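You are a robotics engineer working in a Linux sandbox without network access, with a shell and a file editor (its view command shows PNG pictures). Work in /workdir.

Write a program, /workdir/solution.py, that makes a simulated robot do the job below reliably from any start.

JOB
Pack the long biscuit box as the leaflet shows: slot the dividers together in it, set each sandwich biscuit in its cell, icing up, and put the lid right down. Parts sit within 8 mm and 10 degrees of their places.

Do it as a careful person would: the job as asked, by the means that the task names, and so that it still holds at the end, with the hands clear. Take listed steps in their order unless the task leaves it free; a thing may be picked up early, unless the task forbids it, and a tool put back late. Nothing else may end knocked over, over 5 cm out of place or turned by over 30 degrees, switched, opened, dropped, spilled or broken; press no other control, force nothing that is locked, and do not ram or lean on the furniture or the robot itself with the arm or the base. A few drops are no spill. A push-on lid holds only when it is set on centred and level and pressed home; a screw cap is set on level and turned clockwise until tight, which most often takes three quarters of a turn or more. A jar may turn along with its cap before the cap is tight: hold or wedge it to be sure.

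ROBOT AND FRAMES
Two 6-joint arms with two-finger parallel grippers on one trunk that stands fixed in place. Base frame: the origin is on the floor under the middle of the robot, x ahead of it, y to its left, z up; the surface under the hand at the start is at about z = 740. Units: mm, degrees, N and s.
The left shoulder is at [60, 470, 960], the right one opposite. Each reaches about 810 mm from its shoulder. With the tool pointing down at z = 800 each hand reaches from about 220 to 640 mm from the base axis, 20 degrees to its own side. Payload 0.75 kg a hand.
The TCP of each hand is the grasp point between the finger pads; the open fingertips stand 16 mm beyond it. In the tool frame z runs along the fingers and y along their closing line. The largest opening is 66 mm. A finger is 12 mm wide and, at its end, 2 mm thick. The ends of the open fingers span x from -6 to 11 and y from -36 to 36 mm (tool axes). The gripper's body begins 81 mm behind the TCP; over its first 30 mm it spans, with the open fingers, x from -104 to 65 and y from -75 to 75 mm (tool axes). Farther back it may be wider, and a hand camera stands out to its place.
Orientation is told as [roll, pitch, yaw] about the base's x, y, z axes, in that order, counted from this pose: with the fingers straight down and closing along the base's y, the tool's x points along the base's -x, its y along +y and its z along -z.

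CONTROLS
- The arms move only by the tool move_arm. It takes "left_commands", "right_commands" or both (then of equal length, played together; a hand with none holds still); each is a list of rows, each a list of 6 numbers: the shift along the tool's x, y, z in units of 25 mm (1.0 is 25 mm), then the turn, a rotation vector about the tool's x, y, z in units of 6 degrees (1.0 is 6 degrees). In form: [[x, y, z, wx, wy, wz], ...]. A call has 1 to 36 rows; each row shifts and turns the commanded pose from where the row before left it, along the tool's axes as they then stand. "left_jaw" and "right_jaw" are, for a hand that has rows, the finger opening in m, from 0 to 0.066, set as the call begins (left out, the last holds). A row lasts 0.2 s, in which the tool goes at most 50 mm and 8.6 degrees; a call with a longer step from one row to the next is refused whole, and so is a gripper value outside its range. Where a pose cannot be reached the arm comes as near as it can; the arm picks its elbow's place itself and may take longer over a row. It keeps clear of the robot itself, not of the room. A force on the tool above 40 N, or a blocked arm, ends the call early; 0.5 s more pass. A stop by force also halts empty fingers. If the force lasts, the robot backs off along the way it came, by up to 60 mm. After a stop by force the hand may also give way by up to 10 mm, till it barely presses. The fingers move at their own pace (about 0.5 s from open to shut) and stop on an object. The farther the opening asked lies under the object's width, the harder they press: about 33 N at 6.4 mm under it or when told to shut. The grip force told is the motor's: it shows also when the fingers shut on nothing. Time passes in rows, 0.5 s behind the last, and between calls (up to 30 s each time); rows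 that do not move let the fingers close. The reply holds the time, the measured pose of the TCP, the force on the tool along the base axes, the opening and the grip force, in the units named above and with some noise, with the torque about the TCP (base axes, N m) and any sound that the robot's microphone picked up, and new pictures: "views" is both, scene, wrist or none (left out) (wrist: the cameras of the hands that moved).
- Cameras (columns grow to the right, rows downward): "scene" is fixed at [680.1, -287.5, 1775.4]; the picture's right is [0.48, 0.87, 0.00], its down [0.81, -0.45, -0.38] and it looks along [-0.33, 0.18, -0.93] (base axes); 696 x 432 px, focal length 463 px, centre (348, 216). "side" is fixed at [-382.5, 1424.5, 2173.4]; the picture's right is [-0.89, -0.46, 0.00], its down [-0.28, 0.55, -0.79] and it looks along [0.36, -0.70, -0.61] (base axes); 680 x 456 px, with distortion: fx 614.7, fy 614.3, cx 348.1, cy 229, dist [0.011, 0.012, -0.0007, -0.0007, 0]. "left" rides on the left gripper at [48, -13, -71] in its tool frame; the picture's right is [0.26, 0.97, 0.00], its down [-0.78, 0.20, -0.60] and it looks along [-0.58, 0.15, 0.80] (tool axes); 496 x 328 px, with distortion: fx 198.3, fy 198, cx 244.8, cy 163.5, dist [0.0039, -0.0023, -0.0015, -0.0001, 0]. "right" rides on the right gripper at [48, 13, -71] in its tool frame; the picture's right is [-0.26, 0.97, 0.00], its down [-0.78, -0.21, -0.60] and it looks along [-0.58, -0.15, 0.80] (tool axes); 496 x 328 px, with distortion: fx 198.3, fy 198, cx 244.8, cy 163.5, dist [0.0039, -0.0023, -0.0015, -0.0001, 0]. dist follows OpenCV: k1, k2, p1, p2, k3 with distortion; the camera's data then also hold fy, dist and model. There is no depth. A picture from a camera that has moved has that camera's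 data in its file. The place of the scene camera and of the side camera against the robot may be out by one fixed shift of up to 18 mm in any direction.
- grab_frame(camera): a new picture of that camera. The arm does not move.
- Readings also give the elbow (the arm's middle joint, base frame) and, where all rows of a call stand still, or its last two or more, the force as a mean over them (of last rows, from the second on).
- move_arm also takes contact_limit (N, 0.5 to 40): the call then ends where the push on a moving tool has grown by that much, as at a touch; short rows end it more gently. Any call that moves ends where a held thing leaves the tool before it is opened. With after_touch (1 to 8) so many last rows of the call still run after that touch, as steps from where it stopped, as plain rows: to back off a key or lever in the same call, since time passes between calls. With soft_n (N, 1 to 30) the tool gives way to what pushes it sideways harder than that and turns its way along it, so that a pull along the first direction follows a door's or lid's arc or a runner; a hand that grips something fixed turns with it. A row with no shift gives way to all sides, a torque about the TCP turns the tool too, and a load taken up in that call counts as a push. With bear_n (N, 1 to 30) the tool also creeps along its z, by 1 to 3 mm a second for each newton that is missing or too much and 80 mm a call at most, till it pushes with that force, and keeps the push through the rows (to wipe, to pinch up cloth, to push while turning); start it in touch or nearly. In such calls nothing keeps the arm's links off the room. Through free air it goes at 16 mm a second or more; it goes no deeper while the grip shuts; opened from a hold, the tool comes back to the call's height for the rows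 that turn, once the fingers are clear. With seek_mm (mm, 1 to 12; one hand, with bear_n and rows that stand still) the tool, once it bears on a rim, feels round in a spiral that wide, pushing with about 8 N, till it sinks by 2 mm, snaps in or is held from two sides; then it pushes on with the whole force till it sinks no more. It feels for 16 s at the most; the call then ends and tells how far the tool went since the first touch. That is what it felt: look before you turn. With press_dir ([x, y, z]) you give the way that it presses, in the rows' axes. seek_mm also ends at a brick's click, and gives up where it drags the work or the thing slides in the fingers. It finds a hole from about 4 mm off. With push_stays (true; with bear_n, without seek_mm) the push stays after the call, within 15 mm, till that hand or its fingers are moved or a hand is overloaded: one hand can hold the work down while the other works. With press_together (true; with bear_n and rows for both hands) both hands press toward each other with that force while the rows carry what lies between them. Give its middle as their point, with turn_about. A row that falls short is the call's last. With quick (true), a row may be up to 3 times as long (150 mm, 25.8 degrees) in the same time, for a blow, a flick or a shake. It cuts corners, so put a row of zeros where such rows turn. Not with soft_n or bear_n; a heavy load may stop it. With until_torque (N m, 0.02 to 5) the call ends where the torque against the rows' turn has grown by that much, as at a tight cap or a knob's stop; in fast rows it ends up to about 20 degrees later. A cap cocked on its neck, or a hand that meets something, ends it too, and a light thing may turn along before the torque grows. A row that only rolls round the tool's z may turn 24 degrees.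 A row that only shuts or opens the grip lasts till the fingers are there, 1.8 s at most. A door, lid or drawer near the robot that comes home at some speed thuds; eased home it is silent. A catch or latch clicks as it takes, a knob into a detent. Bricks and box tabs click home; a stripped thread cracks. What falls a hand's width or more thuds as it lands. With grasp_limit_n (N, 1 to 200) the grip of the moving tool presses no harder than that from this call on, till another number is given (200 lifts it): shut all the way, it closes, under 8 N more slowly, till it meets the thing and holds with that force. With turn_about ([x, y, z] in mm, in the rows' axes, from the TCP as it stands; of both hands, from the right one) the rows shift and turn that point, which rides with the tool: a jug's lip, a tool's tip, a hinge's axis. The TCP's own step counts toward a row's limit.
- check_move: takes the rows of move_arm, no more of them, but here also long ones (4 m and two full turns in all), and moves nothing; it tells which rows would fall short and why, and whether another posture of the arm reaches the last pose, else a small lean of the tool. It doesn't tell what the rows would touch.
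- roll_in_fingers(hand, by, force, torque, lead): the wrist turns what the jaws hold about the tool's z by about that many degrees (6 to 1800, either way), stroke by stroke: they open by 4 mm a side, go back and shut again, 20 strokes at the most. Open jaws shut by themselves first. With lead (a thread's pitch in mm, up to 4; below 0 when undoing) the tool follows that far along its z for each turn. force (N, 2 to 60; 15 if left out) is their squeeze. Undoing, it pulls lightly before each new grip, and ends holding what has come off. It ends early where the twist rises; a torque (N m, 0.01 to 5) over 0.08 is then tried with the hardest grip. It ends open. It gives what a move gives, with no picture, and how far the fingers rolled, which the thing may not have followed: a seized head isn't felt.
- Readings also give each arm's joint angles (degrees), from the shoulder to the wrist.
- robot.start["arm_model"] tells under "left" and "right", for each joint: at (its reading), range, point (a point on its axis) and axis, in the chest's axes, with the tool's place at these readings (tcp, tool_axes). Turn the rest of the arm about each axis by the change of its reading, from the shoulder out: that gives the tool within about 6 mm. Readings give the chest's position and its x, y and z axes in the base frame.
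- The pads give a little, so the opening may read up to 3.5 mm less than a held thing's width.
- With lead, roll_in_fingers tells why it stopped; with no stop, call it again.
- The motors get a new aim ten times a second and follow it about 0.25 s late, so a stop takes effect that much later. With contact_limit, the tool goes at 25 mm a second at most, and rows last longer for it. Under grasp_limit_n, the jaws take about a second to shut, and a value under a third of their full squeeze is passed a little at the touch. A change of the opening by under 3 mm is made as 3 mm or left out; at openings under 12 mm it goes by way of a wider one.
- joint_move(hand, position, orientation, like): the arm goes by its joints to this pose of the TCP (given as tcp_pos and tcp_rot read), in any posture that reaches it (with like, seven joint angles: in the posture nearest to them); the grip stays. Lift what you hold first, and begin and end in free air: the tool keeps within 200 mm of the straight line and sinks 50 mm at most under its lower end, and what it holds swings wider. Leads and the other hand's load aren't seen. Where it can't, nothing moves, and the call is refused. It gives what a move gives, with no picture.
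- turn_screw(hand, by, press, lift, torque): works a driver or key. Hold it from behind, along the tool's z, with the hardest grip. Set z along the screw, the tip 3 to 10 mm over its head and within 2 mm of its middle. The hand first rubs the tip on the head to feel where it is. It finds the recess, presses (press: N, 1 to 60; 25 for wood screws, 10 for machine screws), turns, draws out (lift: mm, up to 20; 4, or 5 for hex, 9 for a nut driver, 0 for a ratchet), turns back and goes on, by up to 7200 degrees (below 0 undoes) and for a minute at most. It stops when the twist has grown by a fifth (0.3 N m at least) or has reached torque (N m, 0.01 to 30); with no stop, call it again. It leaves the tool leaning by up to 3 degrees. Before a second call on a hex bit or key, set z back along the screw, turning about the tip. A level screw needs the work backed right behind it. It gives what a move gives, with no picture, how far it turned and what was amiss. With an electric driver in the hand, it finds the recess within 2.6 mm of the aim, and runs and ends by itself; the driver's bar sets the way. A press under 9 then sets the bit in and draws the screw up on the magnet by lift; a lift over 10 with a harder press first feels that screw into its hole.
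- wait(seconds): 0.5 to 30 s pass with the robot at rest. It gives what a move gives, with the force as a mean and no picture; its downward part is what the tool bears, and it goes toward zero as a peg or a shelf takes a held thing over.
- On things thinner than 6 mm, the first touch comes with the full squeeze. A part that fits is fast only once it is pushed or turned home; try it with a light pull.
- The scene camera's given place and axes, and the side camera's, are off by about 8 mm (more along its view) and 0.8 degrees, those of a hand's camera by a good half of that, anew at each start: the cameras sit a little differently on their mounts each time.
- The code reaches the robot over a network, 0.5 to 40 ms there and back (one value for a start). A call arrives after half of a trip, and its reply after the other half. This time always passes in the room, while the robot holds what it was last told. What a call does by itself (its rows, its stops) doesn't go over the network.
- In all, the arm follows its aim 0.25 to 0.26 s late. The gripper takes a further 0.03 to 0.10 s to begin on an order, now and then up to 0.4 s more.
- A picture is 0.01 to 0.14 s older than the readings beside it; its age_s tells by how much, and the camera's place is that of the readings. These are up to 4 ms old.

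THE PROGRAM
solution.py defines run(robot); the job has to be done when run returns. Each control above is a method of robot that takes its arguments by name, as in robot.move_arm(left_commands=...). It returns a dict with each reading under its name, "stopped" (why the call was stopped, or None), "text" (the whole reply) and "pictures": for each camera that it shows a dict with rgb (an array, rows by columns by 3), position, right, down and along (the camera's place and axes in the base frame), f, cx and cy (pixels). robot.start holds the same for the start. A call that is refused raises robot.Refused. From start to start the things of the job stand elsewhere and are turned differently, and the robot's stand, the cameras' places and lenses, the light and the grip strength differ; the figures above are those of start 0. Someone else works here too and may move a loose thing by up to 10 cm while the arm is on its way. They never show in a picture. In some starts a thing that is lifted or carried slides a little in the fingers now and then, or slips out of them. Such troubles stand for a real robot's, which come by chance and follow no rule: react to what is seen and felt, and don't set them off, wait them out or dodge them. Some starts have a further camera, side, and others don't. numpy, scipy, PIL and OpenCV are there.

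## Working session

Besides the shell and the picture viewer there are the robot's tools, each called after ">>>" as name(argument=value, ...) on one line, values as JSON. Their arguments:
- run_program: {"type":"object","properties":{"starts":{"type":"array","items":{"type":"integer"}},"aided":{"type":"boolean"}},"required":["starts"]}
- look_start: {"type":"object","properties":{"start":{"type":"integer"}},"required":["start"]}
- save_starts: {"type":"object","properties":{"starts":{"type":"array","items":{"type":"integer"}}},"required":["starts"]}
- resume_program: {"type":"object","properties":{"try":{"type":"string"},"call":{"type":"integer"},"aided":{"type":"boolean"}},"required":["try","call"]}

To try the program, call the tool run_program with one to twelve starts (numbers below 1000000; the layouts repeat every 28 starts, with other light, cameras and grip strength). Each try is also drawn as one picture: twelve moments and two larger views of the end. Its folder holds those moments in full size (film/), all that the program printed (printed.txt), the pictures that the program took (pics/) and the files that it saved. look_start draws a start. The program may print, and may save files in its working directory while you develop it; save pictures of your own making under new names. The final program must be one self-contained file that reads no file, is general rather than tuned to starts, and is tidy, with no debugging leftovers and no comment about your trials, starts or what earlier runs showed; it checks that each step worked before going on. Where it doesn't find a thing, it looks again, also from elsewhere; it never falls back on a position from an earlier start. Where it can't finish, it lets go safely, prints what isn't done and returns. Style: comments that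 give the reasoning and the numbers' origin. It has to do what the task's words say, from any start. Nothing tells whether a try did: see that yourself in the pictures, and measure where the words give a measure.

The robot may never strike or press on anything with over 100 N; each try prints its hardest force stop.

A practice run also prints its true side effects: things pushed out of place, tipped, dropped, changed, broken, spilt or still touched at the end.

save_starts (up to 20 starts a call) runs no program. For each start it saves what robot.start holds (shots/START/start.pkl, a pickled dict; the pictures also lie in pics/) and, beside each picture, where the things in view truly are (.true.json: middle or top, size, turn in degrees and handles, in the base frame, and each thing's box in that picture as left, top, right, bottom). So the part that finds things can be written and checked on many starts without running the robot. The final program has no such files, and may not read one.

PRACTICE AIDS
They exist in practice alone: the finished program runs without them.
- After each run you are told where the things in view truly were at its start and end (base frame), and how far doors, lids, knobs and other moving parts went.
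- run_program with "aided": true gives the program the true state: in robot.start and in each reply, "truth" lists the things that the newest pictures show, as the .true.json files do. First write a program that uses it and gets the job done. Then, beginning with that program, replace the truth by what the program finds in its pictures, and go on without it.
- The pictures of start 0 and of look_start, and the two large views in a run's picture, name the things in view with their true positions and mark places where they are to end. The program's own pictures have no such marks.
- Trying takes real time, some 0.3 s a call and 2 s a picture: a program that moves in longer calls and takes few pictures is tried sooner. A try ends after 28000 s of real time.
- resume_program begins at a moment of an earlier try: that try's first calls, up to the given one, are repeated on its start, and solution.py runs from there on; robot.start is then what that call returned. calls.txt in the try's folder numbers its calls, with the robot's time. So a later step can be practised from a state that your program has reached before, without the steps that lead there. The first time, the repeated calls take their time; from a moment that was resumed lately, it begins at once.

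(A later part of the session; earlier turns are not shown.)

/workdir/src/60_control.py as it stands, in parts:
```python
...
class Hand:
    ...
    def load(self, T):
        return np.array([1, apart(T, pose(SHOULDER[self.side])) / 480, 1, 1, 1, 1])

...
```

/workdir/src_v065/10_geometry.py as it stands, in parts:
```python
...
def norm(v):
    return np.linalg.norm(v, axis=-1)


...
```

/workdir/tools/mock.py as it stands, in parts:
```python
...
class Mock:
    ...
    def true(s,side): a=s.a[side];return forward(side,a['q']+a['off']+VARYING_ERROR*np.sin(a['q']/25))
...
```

```bash
cd /workdir && cat src/60_control.py src/20_arm.py; cat tools/debug.py; cat tools/build.sh tools/sum.sh
```

```text
# ---------------------------------------------------------------------------------------------
# Moving and looking with one arm.
# ---------------------------------------------------------------------------------------------

FULL_STRETCH = 604.0
JOINT_RANGE = np.array([(-175, 175), (-104, 70), (2, 178), (-175, 175), (-105, 126), (-175, 175)])
PARK = {"left": flat(300, 420, 960, 0) @ DOWN, "right": flat(320, -440, 960, 0) @ DOWN}
# The robot keeps knuckles and camera off its own bench, which check_move puts at x = 171.
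BENCH_EDGE, BENCH_TOP = 176.0, 865.0
HAND_CORNERS = [(x, y, -30) for x in (-25, 25) for y in (-59, 59)] + [(65, -20, -81), (65, 20, -81)]
# Friction lets each joint trail its aim by about this much, either way, and the arm sags. At the
# shoulder both grow with the reach; these are the values at 480 mm.
TRAIL = np.array([0.2, 0.72, 0.4, 0.12, 0.12, 0.28])
SAG = np.array([0.0, -1.0, -0.4, 0.0, -0.1, 0.0])
LEAST_STEP = np.array([0.05, 0.1, 0.1, 0.15, 0.15, 0.15])
# The true joint angles differ from the read ones by a fixed part and a part that varies with the
# posture (standard deviations, degrees).
FIXED_ERROR = np.array([0.7, 0.7, 0.7, 3.0, 3.0, 3.0])
VARYING_ERROR = np.array([0.15, 0.3, 0.3, 0.6, 0.6, 0.6])
# The squeeze (N) under which a biscuit is apt to slip, and the force limit that lifts all limits.
FIRM, HARD = 2.3, (200.0,)


class Trouble(Exception):
    """A step didn't work."""


def between(side, A, B, part):
    """A pose on the way from A to B. The wrist goes straight, so it stays within reach, and the
    hand turns the way round that the last joint allows."""
    wrists, yaws, leans = [], [], []
    for T in (A, B):
        q = joints(side, T)
        wrists.append(T[:3, 3] - WRIST_TO_TCP * T[:3, 2])
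        yaws.append(q[0] - q[5] + wrap(yaw_of(T @ DOWN) - q[0] + q[5]))
        leans.append(unstep(turn("z", -yaws[-1]) @ T @ DOWN) * (0, 0, 0, 1, 1, 1))
    wrist, yaw, lean, height = ((1 - part) * a + part * b for a, b in (wrists, yaws, leans, (A[2, 3], B[2, 3])))
    T = turn("z", yaw) @ step(lean) @ DOWN
    T[:3, 3] = *(wrist + WRIST_TO_TCP * T[:3, 2])[:2], height
    return T


class Hand:
    """One arm. Poses given to it and told by it are true ones, as far as it has learnt them."""

    def __init__(self, robot, side):
        self.robot, self.side = robot, side
        self.unlearn()
        self.sag = SAG
        self.mount = self.view = None
        self.held = self.grip = self.first_grip = self.width = self.source = None
        self.note(robot.start)
        self.anchor(joints(side, PARK[side]))

    def unlearn(self):
        """Knows nothing yet of the joints' error: its fixed part, its present value and its spread."""
        self.fixed, self.offset, self.spread, self.seen_at = None, np.zeros(6), np.diag(FIXED_ERROR ** 2), None

    def note(self, reply):
        self.reply = reply
        angles = Rotation.from_euler("xyz", reply[self.side + "_tcp_rot"], degrees=True)
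        self.read = pose(reply[self.side + "_tcp_pos"], angles.as_matrix()) @ DOWN
        self.q = joints(self.side, self.read)
        self.opening, self.squeeze = reply[self.side + "_opening"], reply[self.side + "_grip_force"]

    @property
    def T(self):
        return forward(self.side, self.q + self.offset)

    def reaches(self, T, margin=0.0):
        """Whether the arm can take a pose, with a margin in mm or, at most of the joints, in degrees."""
        q, corners = joints(self.side, T), apply(T, HAND_CORNERS)
        spare = 2 + margin * np.array([1, 0.2, 1, 1, 1, 1])
        return (stretch(self.side, T) < FULL_STRETCH - margin and q[4] > 5
                and ((corners[:, 0] > BENCH_EDGE + margin) | (corners[:, 2] > BENCH_TOP + margin)).all()
                and (np.abs(q - JOINT_RANGE.mean(axis=1)) < np.ptp(JOINT_RANGE, axis=1) / 2 - spare).all())

    def load(self, T):
        return np.array([1, apart(T, pose(SHOULDER[self.side])) / 480, 1, 1, 1, 1])

    def idle(self):
        """The aim at which the arm rests where it is."""
        return self.q + self.load(self.read) * self.sag

    def anchor(self, aim):
        """Rows count from the commanded pose, which no reading tells and which slowly strays from
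        their sum. A move by the joints, in free air, makes it known."""
        T = forward(self.side, aim) @ DOWN
        angles = Rotation.from_matrix(T[:3, :3]).as_euler("xyz", degrees=True)
        self.note(self.robot.joint_move(hand=self.side, position=T[:3, 3].tolist(), orientation=angles.tolist(),
                                        like=self.reply[self.side + "_joint angles"]))
        self.aim = aim

    def play(self, aims, jaw=None, **options):
        """Sends a row for each of these joint aims. Tells whether they all ran."""
        rows = []
        for a, b in zip([self.aim] + aims, aims):
            whole = unstep(inv(forward(self.side, a)) @ forward(self.side, b))
            parts = np.linspace(0, 1, int(max(norm(whole[:3]) / 48, norm(whole[3:]) / 8)) + 2)
            poses = [forward(self.side, a + part * (b - a)) for part in parts]
            rows += [(unstep(inv(A) @ B) / (25, 25, 25, 6, 6, 6)).tolist() for A, B in zip(poses, poses[1:])]
        if jaw is not None:
            options[self.side + "_jaw"] = jaw / 1000
        for first in range(0, len(rows), 36):
            self.note(self.robot.move_arm(**{self.side + "_commands": rows[first:first + 36]}, **options))
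            if self.reply["stopped"]:
                # The robot then aims to stay where it has got to.
                self.aim = self.idle()
                return False
        self.aim = aims[-1]
        return True

    def move(self, *goals, pace=30.0, touching=False, jaw=None):
        """Goes through the goals at up to pace mm a row, each joint aimed ahead by its trail."""
        path, A = [], self.T
        for B in goals:
            if not self.reaches(B):
                raise Trouble(f"the {self.side} arm can't reach {B[:3, 3].round()}")
            probe = [between(self.side, A, B, part) for part in np.linspace(0, 1, 13)]
            moves = np.array([unstep(inv(a) @ b) for a, b in zip(probe, probe[1:])])
            rows = 12 * max(norm(moves[:, :3]).max() / pace, norm(moves[:, 3:]).max() / min(pace / 4, 6.0))
            parts = np.linspace(0, 1, int(rows) + 2)[1:]
            if B is goals[-1]:
                # A joint that is eased to rest ends the same way behind its aim each time.
                parts = np.r_[parts[:-1], 1 - parts[0] * np.array([0.4, 0.12, 0.0])]
            path += [between(self.side, A, B, part) for part in parts]
            A = B
        track = np.array([self.q] + [joints(self.side, T) - self.offset for T in path])
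        ways = np.zeros_like(track)
        for j in range(6):
            # Between its turning points a joint goes one way. One that has next to no way to go is
            # aimed at the middle of its play, where it stays put.
            steps = np.diff(track[:, j])
            turns = np.r_[0, np.flatnonzero(steps[1:] * steps[:-1] <= 0) + 1, len(steps)]
            for a, b in zip(turns, turns[1:]):
                if abs(track[b, j] - track[a, j]) > LEAST_STEP[j]:
                    ways[a + 1:b + 1, j] = np.sign(steps[a])
        aims = [q + self.load(T) * (self.sag + way * TRAIL) for q, way, T in zip(track[1:], ways[1:], path)]
        done = self.play(aims, jaw)
        if done and not touching:
            # Each move ends with a millimetre or so of chance error, so only part of a miss is learnt.
            self.sag = np.clip(self.sag + 0.3 * (track[-1] - self.q), SAG - 1, SAG + 1)
            done = norm(self.T[:3, 3] - A[:3, 3]) < 15
        return done

    def settle(self, T, within, points=((0, 0, TIP),), tries=6):
        """Comes down on T again and again, till some points of the tool rest close enough to their places.

        A small step alone would stick or overshoot; a run-up from above repeats to half a millimetre.
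        """
        for _ in range(tries):
            miss = apply(self.T, points) - apply(T, points)
            if norm(miss[:, :2]).max() < within and np.abs(miss[:, 2]).max() < 2 * within + 0.3:
                break
            self.move(shift(z=5) @ T, T, pace=2.5)

    def relax(self):
        """Aims each joint within its friction of where it is, so that the arm presses on nothing."""
        play = 0.7 * self.load(self.read) * TRAIL
        self.play([np.clip(self.aim, self.idle() - play, self.idle() + play)])

    def wait(self, seconds):
        self.note(self.robot.wait(seconds=seconds))

    def set_jaw(self, opening, **options):
        self.play([self.aim] * 2, opening, **options)

    def shut(self, limits=HARD):
        """Shuts the fingers, which hunt for their force limit for up to two seconds. They go by steps,
        and may stop at the mere touch of a soft thing. Then they shut anew, with the next limit."""
        wide = self.opening
        for attempt, limit in enumerate(limits):
            if attempt:
                self.set_jaw(wide)
            self.set_jaw(0.0, grasp_limit_n=limit)
            squeezes = []
            for seconds in (1.0, 0.5, 0.5):
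                self.wait(seconds)
                squeezes.append(self.squeeze)
            if np.median(squeezes) > FIRM:
                break

    def holds(self):
        """Fingers that have lost their thing go on shutting."""
        return self.opening > 0.5 * self.width

    def strain(self, T):
        """How awkward a pose is: near full stretch, near the end of the roll, or with the wrist
        straight, where its two rolls work against each other."""
        if not self.reaches(T, 7):
            return np.inf
        q = joints(self.side, T)
        return ((max(stretch(self.side, T) - 545, 0) / 25) ** 2 + (q[5] / 130) ** 4 + (q[3] / 70) ** 2
                + (max(30 - q[4], 0) / 10) ** 2)

    def look(self):
        """A new picture. What was learnt of the arm's error in another posture fades."""
        self.play([self.aim], views="wrist")
        view = self.view = View(self.reply["pictures"][self.side])
        if self.mount is None:
            mount, share = find_mount(view, inv(self.read) @ view.T, self.opening)
            if share < 0.7:
                return None
            self.mount = mount
        if self.seen_at is not None:
            keep = np.exp(-norm(self.q - self.seen_at) / 30)
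            if self.fixed is not None:
                self.offset = self.fixed + keep * (self.offset - self.fixed)
                self.spread = keep ** 2 * self.spread[:6, :6]
            self.spread[:6, :6] += np.diag(2 * (1 - keep ** 2) * VARYING_ERROR ** 2 + 0.03 ** 2)
        self.seen_at = self.q
        view.T = self.T @ self.mount
        hide_fingers(view, self.mount, self.opening)
        return view

    def locate(self, thing, T, others, doubt, least):
        """Measures, in the last picture, a thing that stands about at T, and the arm's own error
        with it. doubt tells how far its x, y, z and yaw may be out; None goes on from the last
        measurement of a thing that has stayed put. Tells whether the least share of it showed."""
        prior = self.spread if doubt is None else block_diag(self.spread[:6, :6], np.diag(doubt) ** 2)
        root = np.linalg.cholesky(prior)
        # Close up, the box's own walls may not fix its place along them; the dividers' tops do.
        cards = [other for other in others
                 if thing.kind is BOX and other.seat is not None and other.kind in (LONG, SHORT)]
        matched = [(thing.kind.shape, thing.T)] + [(card.kind.shape.crest(), card.T) for card in cards]
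        passive = [(other.kind.shape, other.T) for other in others if other not in cards]

        def seen(v, shapes):
            x = root @ v
            U = inv(forward(self.side, self.q + self.offset + x[:6]) @ self.mount) @ T @ flat(*x[6:]) @ inv(thing.T)
            return [(shape, U @ place) for shape, place in shapes]

        def covers(v):
            return seen(v, passive) + ([(self.held.kind.shape, inv(self.mount) @ self.grip)] if self.held else [])

        reaches = (20, 14, 9, 5, 3, 2) if thing.kind.radius > 30 else (14, 9, 5, 3, 2)
        fit = None
        # A long thing's sides fit well even where its ends don't, so a poor fit is tried from farther along.
        for along in (0, -16, 16) if thing.kind.radius > 100 and doubt is not None else (0,):
            if fit is None or fit.share < 0.8:
                trial = fit_outline(self.view, lambda v: seen(v, matched), np.ones(10), covers, reaches,
                                    np.linalg.solve(root, along * np.eye(10)[7]))
                fit = trial if fit is None or trial.share > fit.share + 0.05 else fit
        # A fit that has to bend the arm by over 4.5 standard deviations lies on the wrong edges.
        if fit.share < least or fit.matched < max(25, 48 * least) or norm(fit.x[:10 if doubt is None else 6]) > 4.5:
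            return False
        x = root @ fit.x
        self.spread = root @ np.linalg.inv(np.eye(10) + fit.information) @ root.T
        self.offset = self.offset + x[:6]
        self.view.T = self.T @ self.mount
        thing.T = T @ flat(*x[6:])
        return True

    def locate_held(self, others, doubt):
        """Measures, in the last picture, how the held thing sits in the fingers. doubt is the play
        that a grip leaves it; in case it has slid, a much wider play is tried as well."""
        covers = [(other.kind.shape, inv(self.view.T) @ other.T) for other in others]
        kind = self.held.kind
        # A biscuit is soft: it shows as narrow as the opening, and a little longer for that.
        narrow = min(self.opening / breadth(kind, inv(self.grip)), 1) if kind in BISCUITS else 1
        squash = about(self.grip[:3, 3] * (1, 0, 1), np.diag([narrow ** -0.3, narrow, 1, 1]))

        def grip(x):
            return about((0, 0, TIP), step(x)) @ self.grip

        near, far = (fit_outline(self.view, lambda x: [(kind.shape, inv(self.mount) @ squash @ grip(x))],
                                 np.multiply(doubt, wider), lambda x: covers, reaches)
                     for wider, reaches in ((1, (12, 8, 5, 3, 2)), (4, (30, 24, 18, 12, 8, 5, 3, 2))))
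        fit = far if far.share > max(near.share + 0.15, 0.6) and far.matched > near.matched + 3 else near
        # Much of the outline may be lost in the hand's shadow or against a like colour.
        if fit.share < 0.3 or fit.matched < 8:
            return False
        self.grip = grip(fit.x)
        self.held.T = self.T @ self.grip
        return True
# ---------------------------------------------------------------------------------------------
# The arm, from robot.start["arm_model"]: waist, shoulder, elbow and a three-axis wrist.
# ---------------------------------------------------------------------------------------------

SHOULDER = {"left": np.array([60.0, 470.0, 960.0]), "right": np.array([60.0, -470.0, 960.0])}
UPPER_ARM = np.hypot(59.55, 300.0)
ELBOW_CRANK = np.degrees(np.arctan2(59.55, 300.0))
FOREARM = 300.0
WRIST_TO_TCP = 199.8


def forward(side, q):
    return (pose(SHOULDER[side]) @ turn("z", q[0]) @ turn("y", q[1]) @ shift(59.55, 0, 300.0)
            @ turn("y", q[2]) @ shift(z=FOREARM) @ turn("z", q[3]) @ turn("y", q[4])
            @ turn("z", q[5]) @ shift(z=WRIST_TO_TCP))


def stretch(side, T):
    """The distance from the shoulder to the wrist; the arm is straight at 606."""
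    return norm(T[:3, 3] - WRIST_TO_TCP * T[:3, 2] - SHOULDER[side])


def joints(side, T):
    """The joint angles for a tool pose, elbow up; beyond reach, those of the straight arm."""
    wrist = T[:3, 3] - WRIST_TO_TCP * T[:3, 2] - SHOULDER[side]
    d = np.clip(norm(wrist), 100.0, UPPER_ARM + FOREARM - 0.01)
    waist = np.degrees(np.arctan2(wrist[1], wrist[0]))
    lean = np.degrees(np.arctan2(norm(wrist[:2]), wrist[2]))
    upper = lean - np.degrees(np.arccos((UPPER_ARM ** 2 + d * d - FOREARM ** 2) / (2 * UPPER_ARM * d)))
    fore = lean + np.degrees(np.arccos((FOREARM ** 2 + d * d - UPPER_ARM ** 2) / (2 * FOREARM * d)))
    M = (turn("z", waist) @ turn("y", fore)).T @ T
    hand = np.degrees([np.arctan2(M[1, 2], M[0, 2]), np.arccos(np.clip(M[2, 2], -1, 1)),
                       np.arctan2(M[2, 1], -M[2, 0])])
    return np.r_[waist, upper - ELBOW_CRANK, fore - upper + ELBOW_CRANK, hand]


# ---- debug ----
import pickle, os, sys, time
np.set_printoptions(suppress=True,precision=2,linewidth=200)
_fit=fit_outline;DBG=dict(n=0,tag='',ims={},on=True)
def _draw(view,placed,others,label,sc=1.5):
    im=cv2.resize((255*(view.rgb[...,::-1]/255)**.8).astype(np.uint8),None,fx=sc,fy=sc,interpolation=cv2.INTER_CUBIC)
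    for i,(s,T) in enumerate(placed):
        p,t=s.outline(view,T,others+placed[:i]+placed[i+1:])
        if not len(p): continue
        px,out=normals(view,T,p,t);off,cl=find_edges(view,s.colour,px,out,2)
        for (u,v),o,c in zip(px,off,cl): cv2.circle(im,(int((u+.5)*sc),int((v+.5)*sc)),1,(0,255,0) if c>.25 and abs(o)<1 else (255,0,0),-1)
    im=im[::-1,::-1].copy();cv2.putText(im,label,(4,18),0,.55,(0,255,255),1);return im
_LOG=open('log.txt','w');_robot=[None]
def log(*a): print(*a,file=_LOG,flush=True)
def fit_outline(view,place,sigma,others=lambda x:[],reaches=(12,6,3,2),start=None):
    f=_fit(view,place,sigma,others,reaches,start);pl=place(f.x)
    if pl[0][0].colour!='dark':
        DBG['n']+=1;name=[k.name for k in globals().values() if isinstance(k,Kind) and k.shape is pl[0][0]]
        label=f"{DBG['n']} {sys._getframe(1).f_code.co_name} {name[0] if name else ''} m{f.matched} s{f.share:.2f}"
        log('   fit',label,'pic',DBG.get('pic'),'' if len(f.x)==10 else f.x)
        DBG['ims'][DBG['n']]=cv2.imencode('.jpg',_draw(view,pl,others(f.x),label),[1,85])[1]
    return f
_look=Hand.look
def look(self):
    v=_look(self);DBG['pic']=DBG.get('pic',0)+1
    DBG.setdefault('looks',[]).append(dict(side=self.side,q=self.q,offset=self.offset,mount=self.mount,opening=self.opening,grip=self.grip,held=self.held and self.held.kind.name,time=self.reply.get('time'),truth=self.reply.get('truth'),
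        picture={k:(cv2.imencode('.png',np.asarray(x,np.uint8))[1] if k=='rgb' else x) for k,x in self.reply['pictures'][self.side].items()}))
    log(f"look {DBG['pic']} {self.side} t={self.reply.get('time')} open {self.opening} sq {self.squeeze}",p4(self.T@shift(z=TIP)@DOWN));return v
Hand.look=look
_loc=Hand.locate
def locate(self,thing,*a,**k):
    r=_loc(self,thing,*a,**k)
    if r: log('      ->',thing.kind.name,p4(thing.T),'off',self.offset)
    return r
Hand.locate=locate
_play=Hand.play
def play(self,*a,**k):
    r=_play(self,*a,**k)
    if not r: log('PLAY STOPPED',self.reply['stopped'],[l for l in self.reply['text'].split('\n') if 'reach' in l])
    s=[l for l in self.reply['text'].split('\n') if any(w in l for w in('sound','heard','thud','click','crack'))]
    if s: log('SOUND',self.reply['time'],s)
    return r
Hand.play=play
_move=Hand.move
def move(self,*goals,**k):
    q0,T0,lag=self.q,self.T,np.c_[self.sag,TRAIL];r=_move(self,*goals,**k);g=goals[-1]
    DBG.setdefault('moves',[]).append(dict(side=self.side,q0=q0,q=self.q,aim=self.aim,want=joints(self.side,g)-self.offset,lag=lag,k=k,T0=T0,T=self.T,goal=g,held=self.held and self.held.kind.name,by=sys._getframe(1).f_code.co_name))
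    tip=lambda T:apply(T,(0,0,TIP))
    log('      mv',self.side[0],'by',tip(g)-tip(T0),'err',tip(self.T)-tip(g),'str',round(stretch(self.side,g)),'sag',self.sag);return r
Hand.move=move
_shut=Hand.shut
def shut(self,*a,**k):
    t=self.reply['time'];_shut(self,*a,**k);log('shut',self.side,self.opening,self.reply[self.side+'_grip_force'],a and a[0][:1],round((self.reply['time']-t+1)/3.9),p4(self.T@shift(z=TIP)@DOWN))
Hand.shut=shut
_insp=Table.inspect
def inspect(self,hand,*a,**k):
    g=hand.grip;r=_insp(self,hand,*a,**k);log('   IN BOX' if k.get('box',True) else '   LOW',hand.held.kind.name,p4(r))
    DBG.setdefault('insp',[]).append(dict(pic=DBG['pic'],kind=hand.held.kind.name,box=self.box.T,prior=g,grip=hand.grip,T=hand.T,found=r,low=not k.get('box',True),source=hand.source,parts=[(p.kind.name,p.T) for p in self.packed()]));return r
Table.inspect=inspect
_meas=Table.measure
def measure(self,hand,part,*a,**k):
    r=_meas(self,hand,part,*a,**k);log('   MEASURED',part.kind.name,None if r is None else p4(inv(part.seat)@r));return r
Table.measure=measure
_ti=Trouble.__init__
def ti(self,*a): log('TROUBLE',*a);_ti(self,*a)
Trouble.__init__=ti
def p4(T):
    y=yaw_of(T);l=unstep(turn('z',-y)@T);return f'[{T[0,3]:.1f} {T[1,3]:.1f} {T[2,3]:.1f}] yaw {y:.2f} tilt {l[3]:.2f} {l[4]:.2f}'
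_run=run
def run(robot):
    try: _run(robot)
    except Exception:
        import traceback;log(traceback.format_exc());print(traceback.format_exc()[-600:])
    finally: pickle.dump(DBG,open('dbg.pkl','wb'))
if hasattr(Hand,'nip'):
    _nip=Hand.nip;_sj=Hand.set_jaw;_wt=Hand.wait;TR=[None]
    def sj(self,o,**k):
        _sj(self,o,**k)
        if TR[0] is not None: TR[0].append(f"|{o:.1f}{'!' if self.reply['stopped'] else ''}>{self.opening}/{self.squeeze}")
    def wt(self,s):
        _wt(self,s)
        if TR[0] is not None: TR[0].append(f"{self.opening}/{self.squeeze}")
    def nip(self,w,wide):
        TR[0]=[];r=_nip(self,w,wide);log('nip',self.side[0],f'{w:.1f}',r,' '.join(TR[0]));TR[0]=None;return r
    Hand.nip,Hand.set_jaw,Hand.wait=nip,sj,wt
#!/bin/bash
# build.sh [extra files...] : concatenates the library and the given files into solution.py
cd /workdir; cat "$@" > solution.py; python3 -m py_compile solution.py && wc -l solution.py
#!/bin/bash
# sum.sh run... : condensed log
for r in "$@"; do echo "== $r"; grep 'IN BOX\|MEASURED\|TROUBLE\|SOUND\|STOPPED\|^shut\|Error' /workdir/runs/$r/log.txt | cut -c1-110 | sed 's/ divider//; s/ biscuit//; s/   IN BOX/IN/; s/   MEASURED/=>/; s/^shut \([a-z]\)[a-z]* \([0-9.]* [0-9.]*\).*/shut \1 \2/; s/ yaw//; s/ tilt//'; done
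```

```bash
cd /workdir && cat src/30_vision.py | sed -n 1,175p; for r in runs/0[5-6]*_start*; do grep -H "TROUBLE" $r/log.txt 2>/dev/null | grep "moved\|where it was" | head -3 | sed 's/runs\///; s/\/log.txt:TROUBLE//' ; done | awk '{$1="";print}' | sort | uniq -c
```

```text
# ---------------------------------------------------------------------------------------------
# Seeing: a thing is located by laying its model's outline on the colour edges in a picture.
# ---------------------------------------------------------------------------------------------


def ramp(value, low, high):
    return np.clip((value - low) / (high - low), 0, 1)


def colour_share(rgb, colour):
    """How surely (0 to 1) each pixel has this colour.

    Log ratios of the channels don't change with shade. In (log R/G, log B/G) the materials lie
    at: pink card (0.45, 0.08), wood (0.3, -0.45), gold floor (0.27, -0.65), white card (0, -0.05),
    mat (-0.28, 0.16), green icing (-0.3, -0.2), lilac icing (0.15, 0.33), rose icing (0.42, 0.15).
    """
    lit = rgb.max(axis=-1)
    if colour == "dark":
        return 1 - ramp(np.log(lit + 4), np.log(35), np.log(130))
    red = np.log((rgb[..., 0] + 4) / (rgb[..., 1] + 4))
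    blue = np.log((rgb[..., 2] + 4) / (rgb[..., 1] + 4))
    if colour in ("pink", "rose"):
        # In glare the red channel clips first; the blue one still tells how much red there was.
        red = np.where(rgb[..., 0] > 248, np.maximum(red, 3.5 * blue), red)
    if colour == "pink":
        return ramp(red + blue, -0.05, 0.4) * ramp(red - blue, -0.05, 0.1)
    if colour == "rose":
        return ramp(red + 1.5 * blue, -0.05, 0.45) * ramp(red - blue, -0.05, 0.1)
    if colour == "lilac":
        return ramp(blue + 0.6 * red, 0.02, 0.3) * ramp(red - blue, 0.28, 0.1)
    if colour == "green":
        return ramp(-red - 0.25 * blue, -0.03, 0.25) * ramp(blue, 0.08, -0.02)
    if colour == "wood":
        return ramp(blue, -0.12, -0.28) * ramp(red, 0.0, 0.1)
    # White card; its shaded faces pick up some colour from the gold floor or from the mat.
    return (ramp(red - blue, 0.7, 0.3) * ramp(red - blue, -0.35, -0.05) * ramp(red + blue, 0.35, 0.1)
            * ramp(lit, 20, 50))


class View:
    """One picture, its lens, and the pose T of the camera."""

    def __init__(self, picture):
        self.rgb = np.asarray(picture["rgb"], np.float32)
        self.smooth = cv2.GaussianBlur(self.rgb, (0, 0), 0.6)
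        self.size = np.array(self.rgb.shape[1::-1])
        self.f = np.array([picture["f"], picture.get("fy", picture["f"])], float)
        self.centre = np.array([picture["cx"], picture["cy"]], float) - 0.5
        self.dist = np.array(picture.get("dist", np.zeros(5)), float)
        axes = np.array([picture["right"], picture["down"], picture["along"]], float).T
        self.T = pose(picture["position"], Rotation.from_matrix(axes).as_matrix())
        self.hidden = np.zeros(self.rgb.shape[:2], np.float32)
        self.shares = {}

    def bend(self, xy):
        k1, k2, p1, p2, k3 = self.dist
        x, y = xy[..., 0], xy[..., 1]
        r2 = np.minimum(x * x + y * y, 4.0)
        radial = r2 * (k1 + r2 * (k2 + r2 * k3))
        return np.stack([x * radial + 2 * p1 * x * y + p2 * (r2 + 2 * x * x),
                         y * radial + 2 * p2 * x * y + p1 * (r2 + 2 * y * y)], axis=-1)

    def project(self, points):
        """Pixels of points given in the camera's frame; those behind it land far outside."""
        xy = np.clip(points[..., :2] / np.maximum(points[..., 2:], 1.0), -30, 30)
        pixels = (xy + self.bend(xy)) * self.f + self.centre
        return np.where(points[..., 2:] > 1.0, pixels, -9999.0)

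    def rays(self, pixels):
        xy = (np.asarray(pixels, float) - self.centre) / self.f
        xy = xy - self.bend(xy)
        return np.concatenate([xy, np.ones_like(xy[..., :1])], axis=-1)

    def pixels(self, points):
        return self.project(apply(inv(self.T), points))

    def share(self, colour):
        if colour not in self.shares:
            self.shares[colour] = colour_share(self.smooth, colour).astype(np.float32)
        return self.shares[colour]

    def shows(self, pixels, margin=2):
        inside = ((pixels > margin) & (pixels < self.size - 1 - margin)).all(axis=-1)
        return inside & (sample(self.hidden, pixels) < 0.01)

    def portion(self, colour, points):
        """How much of a colour there is at those of these points that show."""
        pixels = self.pixels(points)
        shown = self.shows(pixels)
        return sample(self.share(colour), pixels) @ shown / max(shown.sum(), 1)


def sample(image, pixels):
    """Bilinear samples of an image at any array of pixels."""
    spots = np.asarray(pixels, np.float32).reshape(-1, 2)
    grid = np.zeros((len(spots) // 1024 + 1, 1024, 2), np.float32)
    grid.reshape(-1, 2)[:len(spots)] = spots
    values = cv2.remap(image, grid, None, cv2.INTER_LINEAR, borderMode=cv2.BORDER_REPLICATE)
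    values = values.reshape((-1,) + image.shape[2:])[:len(spots)]
    return values.reshape(np.shape(pixels)[:-1] + image.shape[2:])


def block(x0, x1, y0, y1, z0, z1):
    return np.array(list(itertools.product((x0, x1), (y0, y1), (z0, z1))), float)


class Shape:
    """A union of convex solids of one colour, with points and tangents along its sharp edges.
    Its trimmings are further solids, which only block the view."""

    def __init__(self, colour, solids, trimmings=(), spacing=3.0):
        self.colour = colour
        self.corners = np.vstack(solids)
        self.planes = [np.unique(ConvexHull(corners).equations.round(5), axis=0) for corners in (*solids, *trimmings)]
        points, tangents = [], []
        for corners in solids:
            hull = ConvexHull(corners)
            for face, others in enumerate(hull.neighbors):
                for k, other in enumerate(others):
                    if face < other and hull.equations[face, :3] @ hull.equations[other, :3] < 0.99:
                        a, b = corners[np.delete(hull.simplices[face], k)]
                        count = max(1, int(norm(b - a) / spacing))
                        points += [a + (b - a) * (i + 0.5) / count for i in range(count)]
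                        tangents += [(b - a) / norm(b - a)] * count
        self.points, self.tangents = np.array(points), np.array(tangents)

    def crest(self):
        """The same shape, with only its top edges to be matched."""
        shape, top = copy.copy(self), self.points[:, 2] > self.corners[:, 2].max() - 0.1
        shape.points, shape.tangents = self.points[top], self.tangents[top]
        return shape

    def depth(self, T, rays):
        """The depth at which each of a camera's rays hits the shape posed at T before it."""
        eye, rays = inv(T)[:3, 3], rays @ T[:3, :3]
        nearest = np.full(len(rays), np.inf)
        for planes in self.planes:
            rate = planes[:, :3] @ rays.T
            rate[np.abs(rate) < 1e-9] = 1e-9
            reach = -(planes[:, :3] @ eye + planes[:, 3])[:, None] / rate
            enters = np.where(rate < 0, reach, -np.inf).max(axis=0)
            leaves = np.where(rate > 0, reach, np.inf).min(axis=0)
            nearest = np.where((enters < leaves) & (enters > 0), np.minimum(enters, nearest), nearest)
        return nearest

    def outline(self, view, T, others=()):
        """Edge points where the shape stands out against another colour in this view.

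        T and the poses in others, a list of (shape, pose), are in the camera's frame. Each
        tangent is signed so that normals() points away from the shape.
        """
        keep = view.shows(view.project(apply(T, self.points)))
        points, tangents = self.points[keep], self.tangents[keep]
        pixels, out = normals(view, T, points, tangents)
        depth = apply(T, points)[:, 2]
        beside = [view.rays(pixels + side * 0.3 * out) for side in (1, -1)]
        own = [self.depth(T, rays) for rays in beside]
        sign = np.where(own[0] > own[1], 1.0, -1.0)
        keep = (np.minimum(*own) > depth - 4) & (np.minimum(*own) < depth + 4) & (np.maximum(*own) > depth + 4)
        points, tangents = points[keep], (tangents * sign[:, None])[keep]
        return self.in_the_clear(view, T, points, tangents, [(self, T), *others])

    def in_the_clear(self, view, T, points, tangents, others, backed=False):
        """Drops the points that something covers and, unless they are backed by another colour,
        those that lie before the shape's own."""
        pixels, out = normals(view, T, points, tangents)
        depth = apply(T, points)[:, 2]
        keep = view.shows(pixels)
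        outside, inside = view.rays(pixels + 2.0 * out), view.rays(pixels - 1.0 * out)
        behind, alike = np.full(len(points), np.inf), np.zeros(len(points), bool)
        for shape, U in others:
            hit = shape.depth(U, outside)
            if U is not T:
                keep &= np.minimum(hit, shape.depth(U, inside)) > depth - 3
            alike = np.where(hit < behind, {shape.colour, self.colour} in ({self.colour}, {"pink", "rose"}), alike)
      4  the flower isn't where it was
      5  the heart isn't where it was
      1  the lid has been moved
      1  the long divider has been moved
      2  the round biscuit isn't where it was
```

```bash
cd /workdir && ls shots | head -40; python3 - <<'E'
import json,glob,numpy as np
for f in sorted(glob.glob('shots/*/pics/*scene*.true.json'))[:28]:
    t=json.load(open(f))
    t=t if isinstance(t,list) else t.get('things',t)
    b=[x for x in t if 'biscuit' in str(x.get('name','')) and 'box' not in str(x.get('name'))] 
    if not b: print(f,[x.get('name') for x in t]);break
    P=np.array([x.get('middle') or x.get('top') for x in b])[:,:2]
    D=np.linalg.norm(P[:,None]-P,axis=-1)+999*np.eye(len(P))
    print(f.split('/')[1],len(b),np.sort(D.min(1)).round())
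E
```

```text
0
1
10
11
12
13
14
15
16
17
18
19
2
20
21
22
23
24
25
26
27
3
4
5
6
7
8
9Traceback (most recent call last):
  File "<stdin>", line 7, in <module>
IndexError: too many indices for array: array is 1-dimensional, but 2 were indexed
```

```bash
cd /workdir && ls shots/0 shots/0/pics; python3 -c "
import json,glob
f=sorted(glob.glob('shots/0/**/*scene*.true.json',recursive=True))[0]
print(json.dumps(json.load(open(f)))[:1800])"; sed -n 175,276p src/30_vision.py | grep -n "class Contour" -A32
```

```text
shots/0:
pics
start.pkl

shots/0/pics:
000_left.json
000_left.png
000_left.true.json
000_right.json
000_right.png
000_right.true.json
000_scene.json
000_scene.png
000_scene.true.json
000_side.json
000_side.png
000_side.true.json
{"time_s": 0.0, "things": [{"name": "long biscuit box", "centre": [369.0, -132.0, 757.0], "size": [263.0, 107.0, 35.0], "yaw": -98.0, "tilt": 0, "foot_top_z": [740.0, 775.0], "box": [278, 210, 402, 295]}, {"name": "long divider", "centre": [331.0, -439.0, 759.0], "size": [256.0, 100.0, 26.0], "yaw": -90.0, "tilt": 0, "foot_top_z": [746.0, 772.0], "box": [154, 254, 264, 353]}, {"name": "short divider", "centre": [460.0, -364.0, 759.0], "size": [100.0, 2.0, 26.0], "yaw": 0.0, "tilt": 0, "foot_top_z": [746.0, 772.0], "box": [256, 315, 278, 358]}, {"name": "short divider", "centre": [461.0, -414.0, 759.0], "size": [100.0, 2.0, 26.0], "yaw": 0.0, "tilt": 0, "foot_top_z": [746.0, 772.0], "box": [234, 327, 257, 371]}, {"name": "short divider", "centre": [461.0, -464.0, 759.0], "size": [100.0, 2.0, 26.0], "yaw": 0.0, "tilt": 0, "foot_top_z": [746.0, 772.0], "box": [213, 339, 236, 383]}, {"name": "short divider", "centre": [461.0, -514.0, 759.0], "size": [100.0, 2.0, 26.0], "yaw": 0.0, "tilt": 0, "foot_top_z": [746.0, 772.0], "box": [191, 351,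 214, 396]}, {"name": "heart sandwich biscuit", "centre": [370.0, 106.0, 754.0], "size": [39.0, 35.0, 21.0], "yaw": -93.0, "tilt": 0, "foot_top_z": [744.0, 765.0], "box": [419, 200, 435, 216]}, {"name": "flower sandwich biscuit", "centre": [311.0, 242.0, 754.0], "size": [39.0, 36.0, 21.0], "yaw": -93.0, "tilt": 0, "foot_top_z": [744.0, 765.0], "box": [450, 156, 465, 173]}, {"name": "round sandwich biscuit", "centre": [505.0, 165.0, 754.0], "size": [38.0, 38.0, 21.0], "yaw": -93.0, "tilt": 0, "foot_top_z": [744.0, 765.0], "box": [469, 233, 487, 250]}, {"name": "heart sandwich biscuit", "centre": [377.0, 238.0, 754.0], "size": [39.0, 35.0, 21.0], "yaw": -93.0, "tilt": 0, "foot_top_z": [744.0, 765.0], "box": [465, 178, 481, 195]}, {"name": "fl
86:class Contour(Shape):
87-    """A shape whose outline is given point by point, each with a point inside the shape."""
88-
89-    def __init__(self, colour, solid, points, tangents, insides, dome=0.0):
90-        super().__init__(colour, [solid], spacing=100.0)
91-        self.points, self.tangents, self.insides, self.dome = points, tangents, insides, dome
92-
93-    def outline(self, view, T, others=()):
94-        pixels, out = normals(view, T, self.points, self.tangents)
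95-        sign = np.sign(((pixels - view.project(apply(T, self.insides))) * out).sum(axis=1))[:, None]
96-        # On the near side, the icing's edge lies before the biscuit's own baked flank.
97-        backed = np.isfinite(self.depth(T, view.rays(pixels + 6 * sign * out)))
98-        # Seen from the side, a domed top shows its near edge lower and its far edge higher.
99-        eye = inv(T)[:3, 3] - self.points.mean(axis=0)
100-        points = self.points + np.outer((self.insides - self.points) @ eye / norm(eye), (0, 0, self.dome))
101-        return self.in_the_clear(view, T, points, self.tangents * sign, others, backed)
102-
```

```bash
cd /workdir && for r in runs/0[3-6]*_start*; do [ -f $r/printed.txt ] && grep -H "Trouble" $r/printed.txt 2>/dev/null | grep "moved\|where it was" | head -1 | sed 's/runs\///; s/\/printed.txt:Trouble://' ; done; ls runs | tail -30 | tr '\n' ' '; ls runs/069_start220
```

```text
030_start115 the flower isn't where it was.
030_start92 the flower isn't where it was.
030_start94 the flower isn't where it was.
042_start116 the long divider has been moved.
042_start117 the flower isn't where it was.
042_start120 the heart isn't where it was.
042_start121 the heart isn't where it was.
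042_start122 the heart isn't where it was.
042_start123 the heart isn't where it was.
042_start124 the flower isn't where it was.
042_start127 the flower isn't where it was.
044_start119 the heart isn't where it was.
044_start123 the flower isn't where it was.
044_start124 the heart isn't where it was.
044_start126 the long divider has been moved.
044_start127 the short divider isn't where it was.
046_start122 the long divider has been moved.
046_start124 the round biscuit isn't where it was.
055_start126 the round biscuit isn't where it was.
059_start132 the flower isn't where it was.
059_start135 the flower isn't where it was.
059_start139 the heart isn't where it was.
063_start201 the round biscuit isn't where it was.
063_start208 the heart isn't where it was.
066_start118 the round biscuit isn't where it was.
068_start212 the flower isn't where it was.
068_start213 the flower isn't where it was.
068_start217 the lid has been moved.
068_start218 the long divider has been moved.
068_start219 the heart isn't where it was.
068_start223 the heart isn't where it was.
069_start220 the heart isn't where it was.
067_start211 067_start92 068_start212 068_start213 068_start214 068_start215 068_start216 068_start217 068_start218 068_start219 068_start220 068_start221 068_start222 068_start223 069_start214 069_start219 069_start220 069_start221 069_start222 069_start92 mock0 mock1 mock14 mock17 mock18 mock19 mock22 mock3 mock5 mock9 calls.txt
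dbg.pkl
film
film.png
log.txt
pics
printed.txt
solution.py
```

```bash
cd /workdir && python3 - <<'E'
import json,glob,numpy as np
for s in (0,1,2,3,9):
    t=json.load(open(f'shots/{s}/pics/000_scene.true.json'))['things']
    b=[x for x in t if 'sandwich' in x['name']]
    P=np.array([x['centre'] for x in b])[:,:2]
    D=np.linalg.norm(P[:,None]-P,axis=-1)+999*np.eye(len(P))
    print(s,len(b),np.sort(D.min(1)).round())
E
for r in 068_start212 068_start213 068_start219 068_start223 069_start220 063_start201 063_start208 059_start132; do echo == $r; grep -v "^ *mv\|^ *fit" runs/$r/log.txt | grep -m1 -B3 -A14 "where it was" | grep -v "^look" | cut -c1-90; done
```

```text
0 10 [66. 66. 66. 66. 66. 66. 66. 66. 66. 66.]
1 10 [66. 66. 66. 66. 66. 66. 66. 66. 66. 66.]
2 10 [66. 66. 66. 66. 66. 66. 66. 66. 66. 66.]
3 10 [65. 65. 65. 65. 66. 66. 66. 66. 66. 66.]
9 10 [65. 65. 66. 66. 66. 66. 66. 66. 66. 66.]
== 068_start212
      -> box [434.9 -137.6 740.1] yaw -5.00 tilt 0.00 0.00 off [-1.16 -0.32  0.08  0.79  1
   MEASURED short divider [-1.1 -0.1 -0.1] yaw -0.33 tilt -0.03 0.09
TROUBLE the flower isn't where it was
      -> flower [544.2 127.1 743.5] yaw 6.17 tilt 0.00 0.00 off [-0.48 -0.7   0.35 -2.02 -
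      -> flower [548.6 133.1 743.9] yaw 6.34 tilt 0.00 0.00 off [-0.5  -0.57  0.43 -2.11 -
shut left 30.8 2.7 (1.0,) [550.1 133.1 753.8] yaw -23.45 tilt -0.03 -13.78
      -> box [435.9 -137.2 740.1] yaw -6.11 tilt 0.00 0.00 off [-0.49 -0.57  0.41 -0.43 -3
   IN BOX flower [-20.7 103.5 50.2] yaw 0.43 tilt 1.00 0.38
   LOW flower [-27.7 101.4 18.8] yaw 0.13 tilt -0.40 0.63
      -> box [436.2 -136.8 740.1] yaw -6.45 tilt 0.00 0.00 off [-0.49 -0.59  0.41 -0.14 -2
   MEASURED flower [-0.7 0.1 0.4] yaw -0.17 tilt -0.04 1.45
   MEASURED short divider [0.1 0.5 -0.1] yaw -0.25 tilt -0.13 -0.03
== 068_start213
shut left 31.0 4.2 (1.0,) [452.1 282.3 754.8] yaw -36.85 tilt -0.18 0.18
TROUBLE the flower isn't where it was
      -> flower [313.9 -47.8 742.8] yaw -32.22 tilt 0.00 0.00 off [-0.58 -0.45 -0.19  0.06
      -> flower [316.2 -47.2 742.4] yaw -31.35 tilt 0.00 0.00 off [ 0.29 -0.45  0.32 -0.82
shut right 30.1 3.8 (1.0,) [317.5 -46.0 753.3] yaw 58.87 tilt -0.21 0.11
      -> box [394.8 -6.1 740.1] yaw 10.94 tilt 0.00 0.00 off [ 0.28 -0.25  0.47 -0.84  0.0
   IN BOX flower [26.2 -103.6 44.2] yaw -1.23 tilt -0.57 0.72
   LOW flower [26.4 -102.2 13.0] yaw 0.64 tilt 0.48 0.16
      -> box [395.7 -6.4 740.1] yaw 11.04 tilt 0.00 0.00 off [ 0.29 -0.19  0.47 -1.05 -0.2
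   MEASURED flower [-0.5 -0.1 -0.9] yaw 0.70 tilt -0.64 0.78
== 068_start219
      -> heart [355.3 -286.4 744.6] yaw 30.99 tilt 0.00 0.00 off [-0.93 -0.34 -0.01  0.98 
TROUBLE the heart isn't where it was
TROUBLE no heart is to be seen
== 068_start223
      -> box [361.1 -89.6 740.2] yaw -1.01 tilt 0.00 0.00 off [ 0.81 -0.53  0.13 -0.45  2.
   MEASURED short divider [-0.9 0.1 -0.2] yaw 2.51 tilt -0.03 0.08
TROUBLE the heart isn't where it was
      -> heart [311.2 191.8 745.0] yaw 5.49 tilt 0.00 0.00 off [ 0.81 -0.4   0.21 -0.93  1
      -> heart [314.5 191.1 744.7] yaw 4.05 tilt 0.00 0.00 off [ 0.81 -0.54  0.11 -1.05  1
shut left 34.3 1.3 (1.0,) [316.1 193.9 755.3] yaw -40.40 tilt -0.00 -6.84
      -> box [361.5 -91.5 740.2] yaw -1.21 tilt 0.00 0.00 off [ 0.82 -0.53  0.12 -0.26  1.
   IN BOX heart [-22.9 54.1 46.9] yaw 1.60 tilt 0.48 -0.48
   LOW heart [-25.9 52.4 17.5] yaw -2.99 tilt 0.33 -0.24
      -> box [362.0 -93.1 740.3] yaw -0.98 tilt 0.00 0.00 off [ 0.82 -0.49  0.1  -0.29  1.
   MEASURED heart [-0.3 1.6 -0.2] yaw -0.98 tilt 0.23 1.02
   MEASURED short divider [0.1 0.7 0.1] yaw -7.54 tilt -0.15 0.06
== 069_start220
      -> round biscuit [592.8 163.9 744.0] yaw 15.12 tilt 0.00 0.00 off [-1.26 -0.13  0.04
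      -> round biscuit [592.6 230.1 744.0] yaw 11.67 tilt 0.00 0.00 off [-1.27 -0.13  0.04
TROUBLE the heart isn't where it was
      -> heart [487.2 250.7 744.4] yaw 1.08 tilt 0.00 0.00 off [-1.27 -0.25 -0.01  1.89  1
      -> heart [486.2 253.1 745.3] yaw 1.10 tilt 0.00 0.00 off [-1.27 -0.19 -0.01  1.88  1
shut left 32.8 2.1 (1.0,) 18 [484.4 248.8 752.1] yaw -134.92 tilt -0.76 -0.36
      -> box [425.2 -54.6 740.1] yaw 10.41 tilt 0.00 0.00 off [-1.27 -0.2  -0.05  3.28  1.
   IN BOX heart [31.0 107.4 46.7] yaw -1.84 tilt -0.52 0.04
   LOW heart [25.7 104.1 17.1] yaw 0.82 tilt -0.16 -0.31
      -> box [426.0 -55.4 740.1] yaw 10.48 tilt 0.00 0.00 off [-1.27 -0.15 -0.06  3.27  0.
   MEASURED heart [0.1 2.0 1.5] yaw 0.40 tilt -0.62 -0.51
   MEASURED short divider [1.0 -0.6 -0.3] yaw -1.31 tilt 0.14 -0.29
== 063_start201
== 063_start208
== 059_start132
   MEASURED short divider [-0.1 0.0 -0.0] yaw 0.23 tilt 0.29 0.05
   MEASURED short divider [-0.3 -0.1 -0.2] yaw -0.24 tilt 0.13 0.04
TROUBLE the flower isn't where it was
      -> flower [466.8 183.2 743.9] yaw -5.58 tilt 0.00 0.00 off [ 0.28 -0.49 -0.17 -2.15 
      -> flower [466.1 184.1 745.2] yaw -4.22 tilt 0.00 0.00 off [ 0.28 -0.27 -0.06 -2.23 
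shut left 30.8 3.2 (2.5,) [465.2 184.0 755.4] yaw -93.96 tilt -0.49 0.21
      -> flower [280.3 -28.9 740.6] yaw 27.83 tilt 0.00 0.00 off [ 0.36 -0.16  0.19 -1.98 
shut right 32.2 2.5 (2.5,) [280.5 -27.7 751.1] yaw 57.79 tilt 0.21 0.07
      -> box [396.8 -98.2 740.5] yaw 6.98 tilt 0.00 0.00 off [ 0.36 -0.21  0.11 -1.39 -0.6
   IN BOX flower [-21.4 -49.7 48.4] yaw 0.59 tilt 0.61 -0.23
   LOW flower [-25.5 -51.7 11.3] yaw 0.08 tilt 0.55 0.67grep: runs/063_start201/log.txt: No such file or directory
grep: runs/063_start208/log.txt: No such file or directory
```

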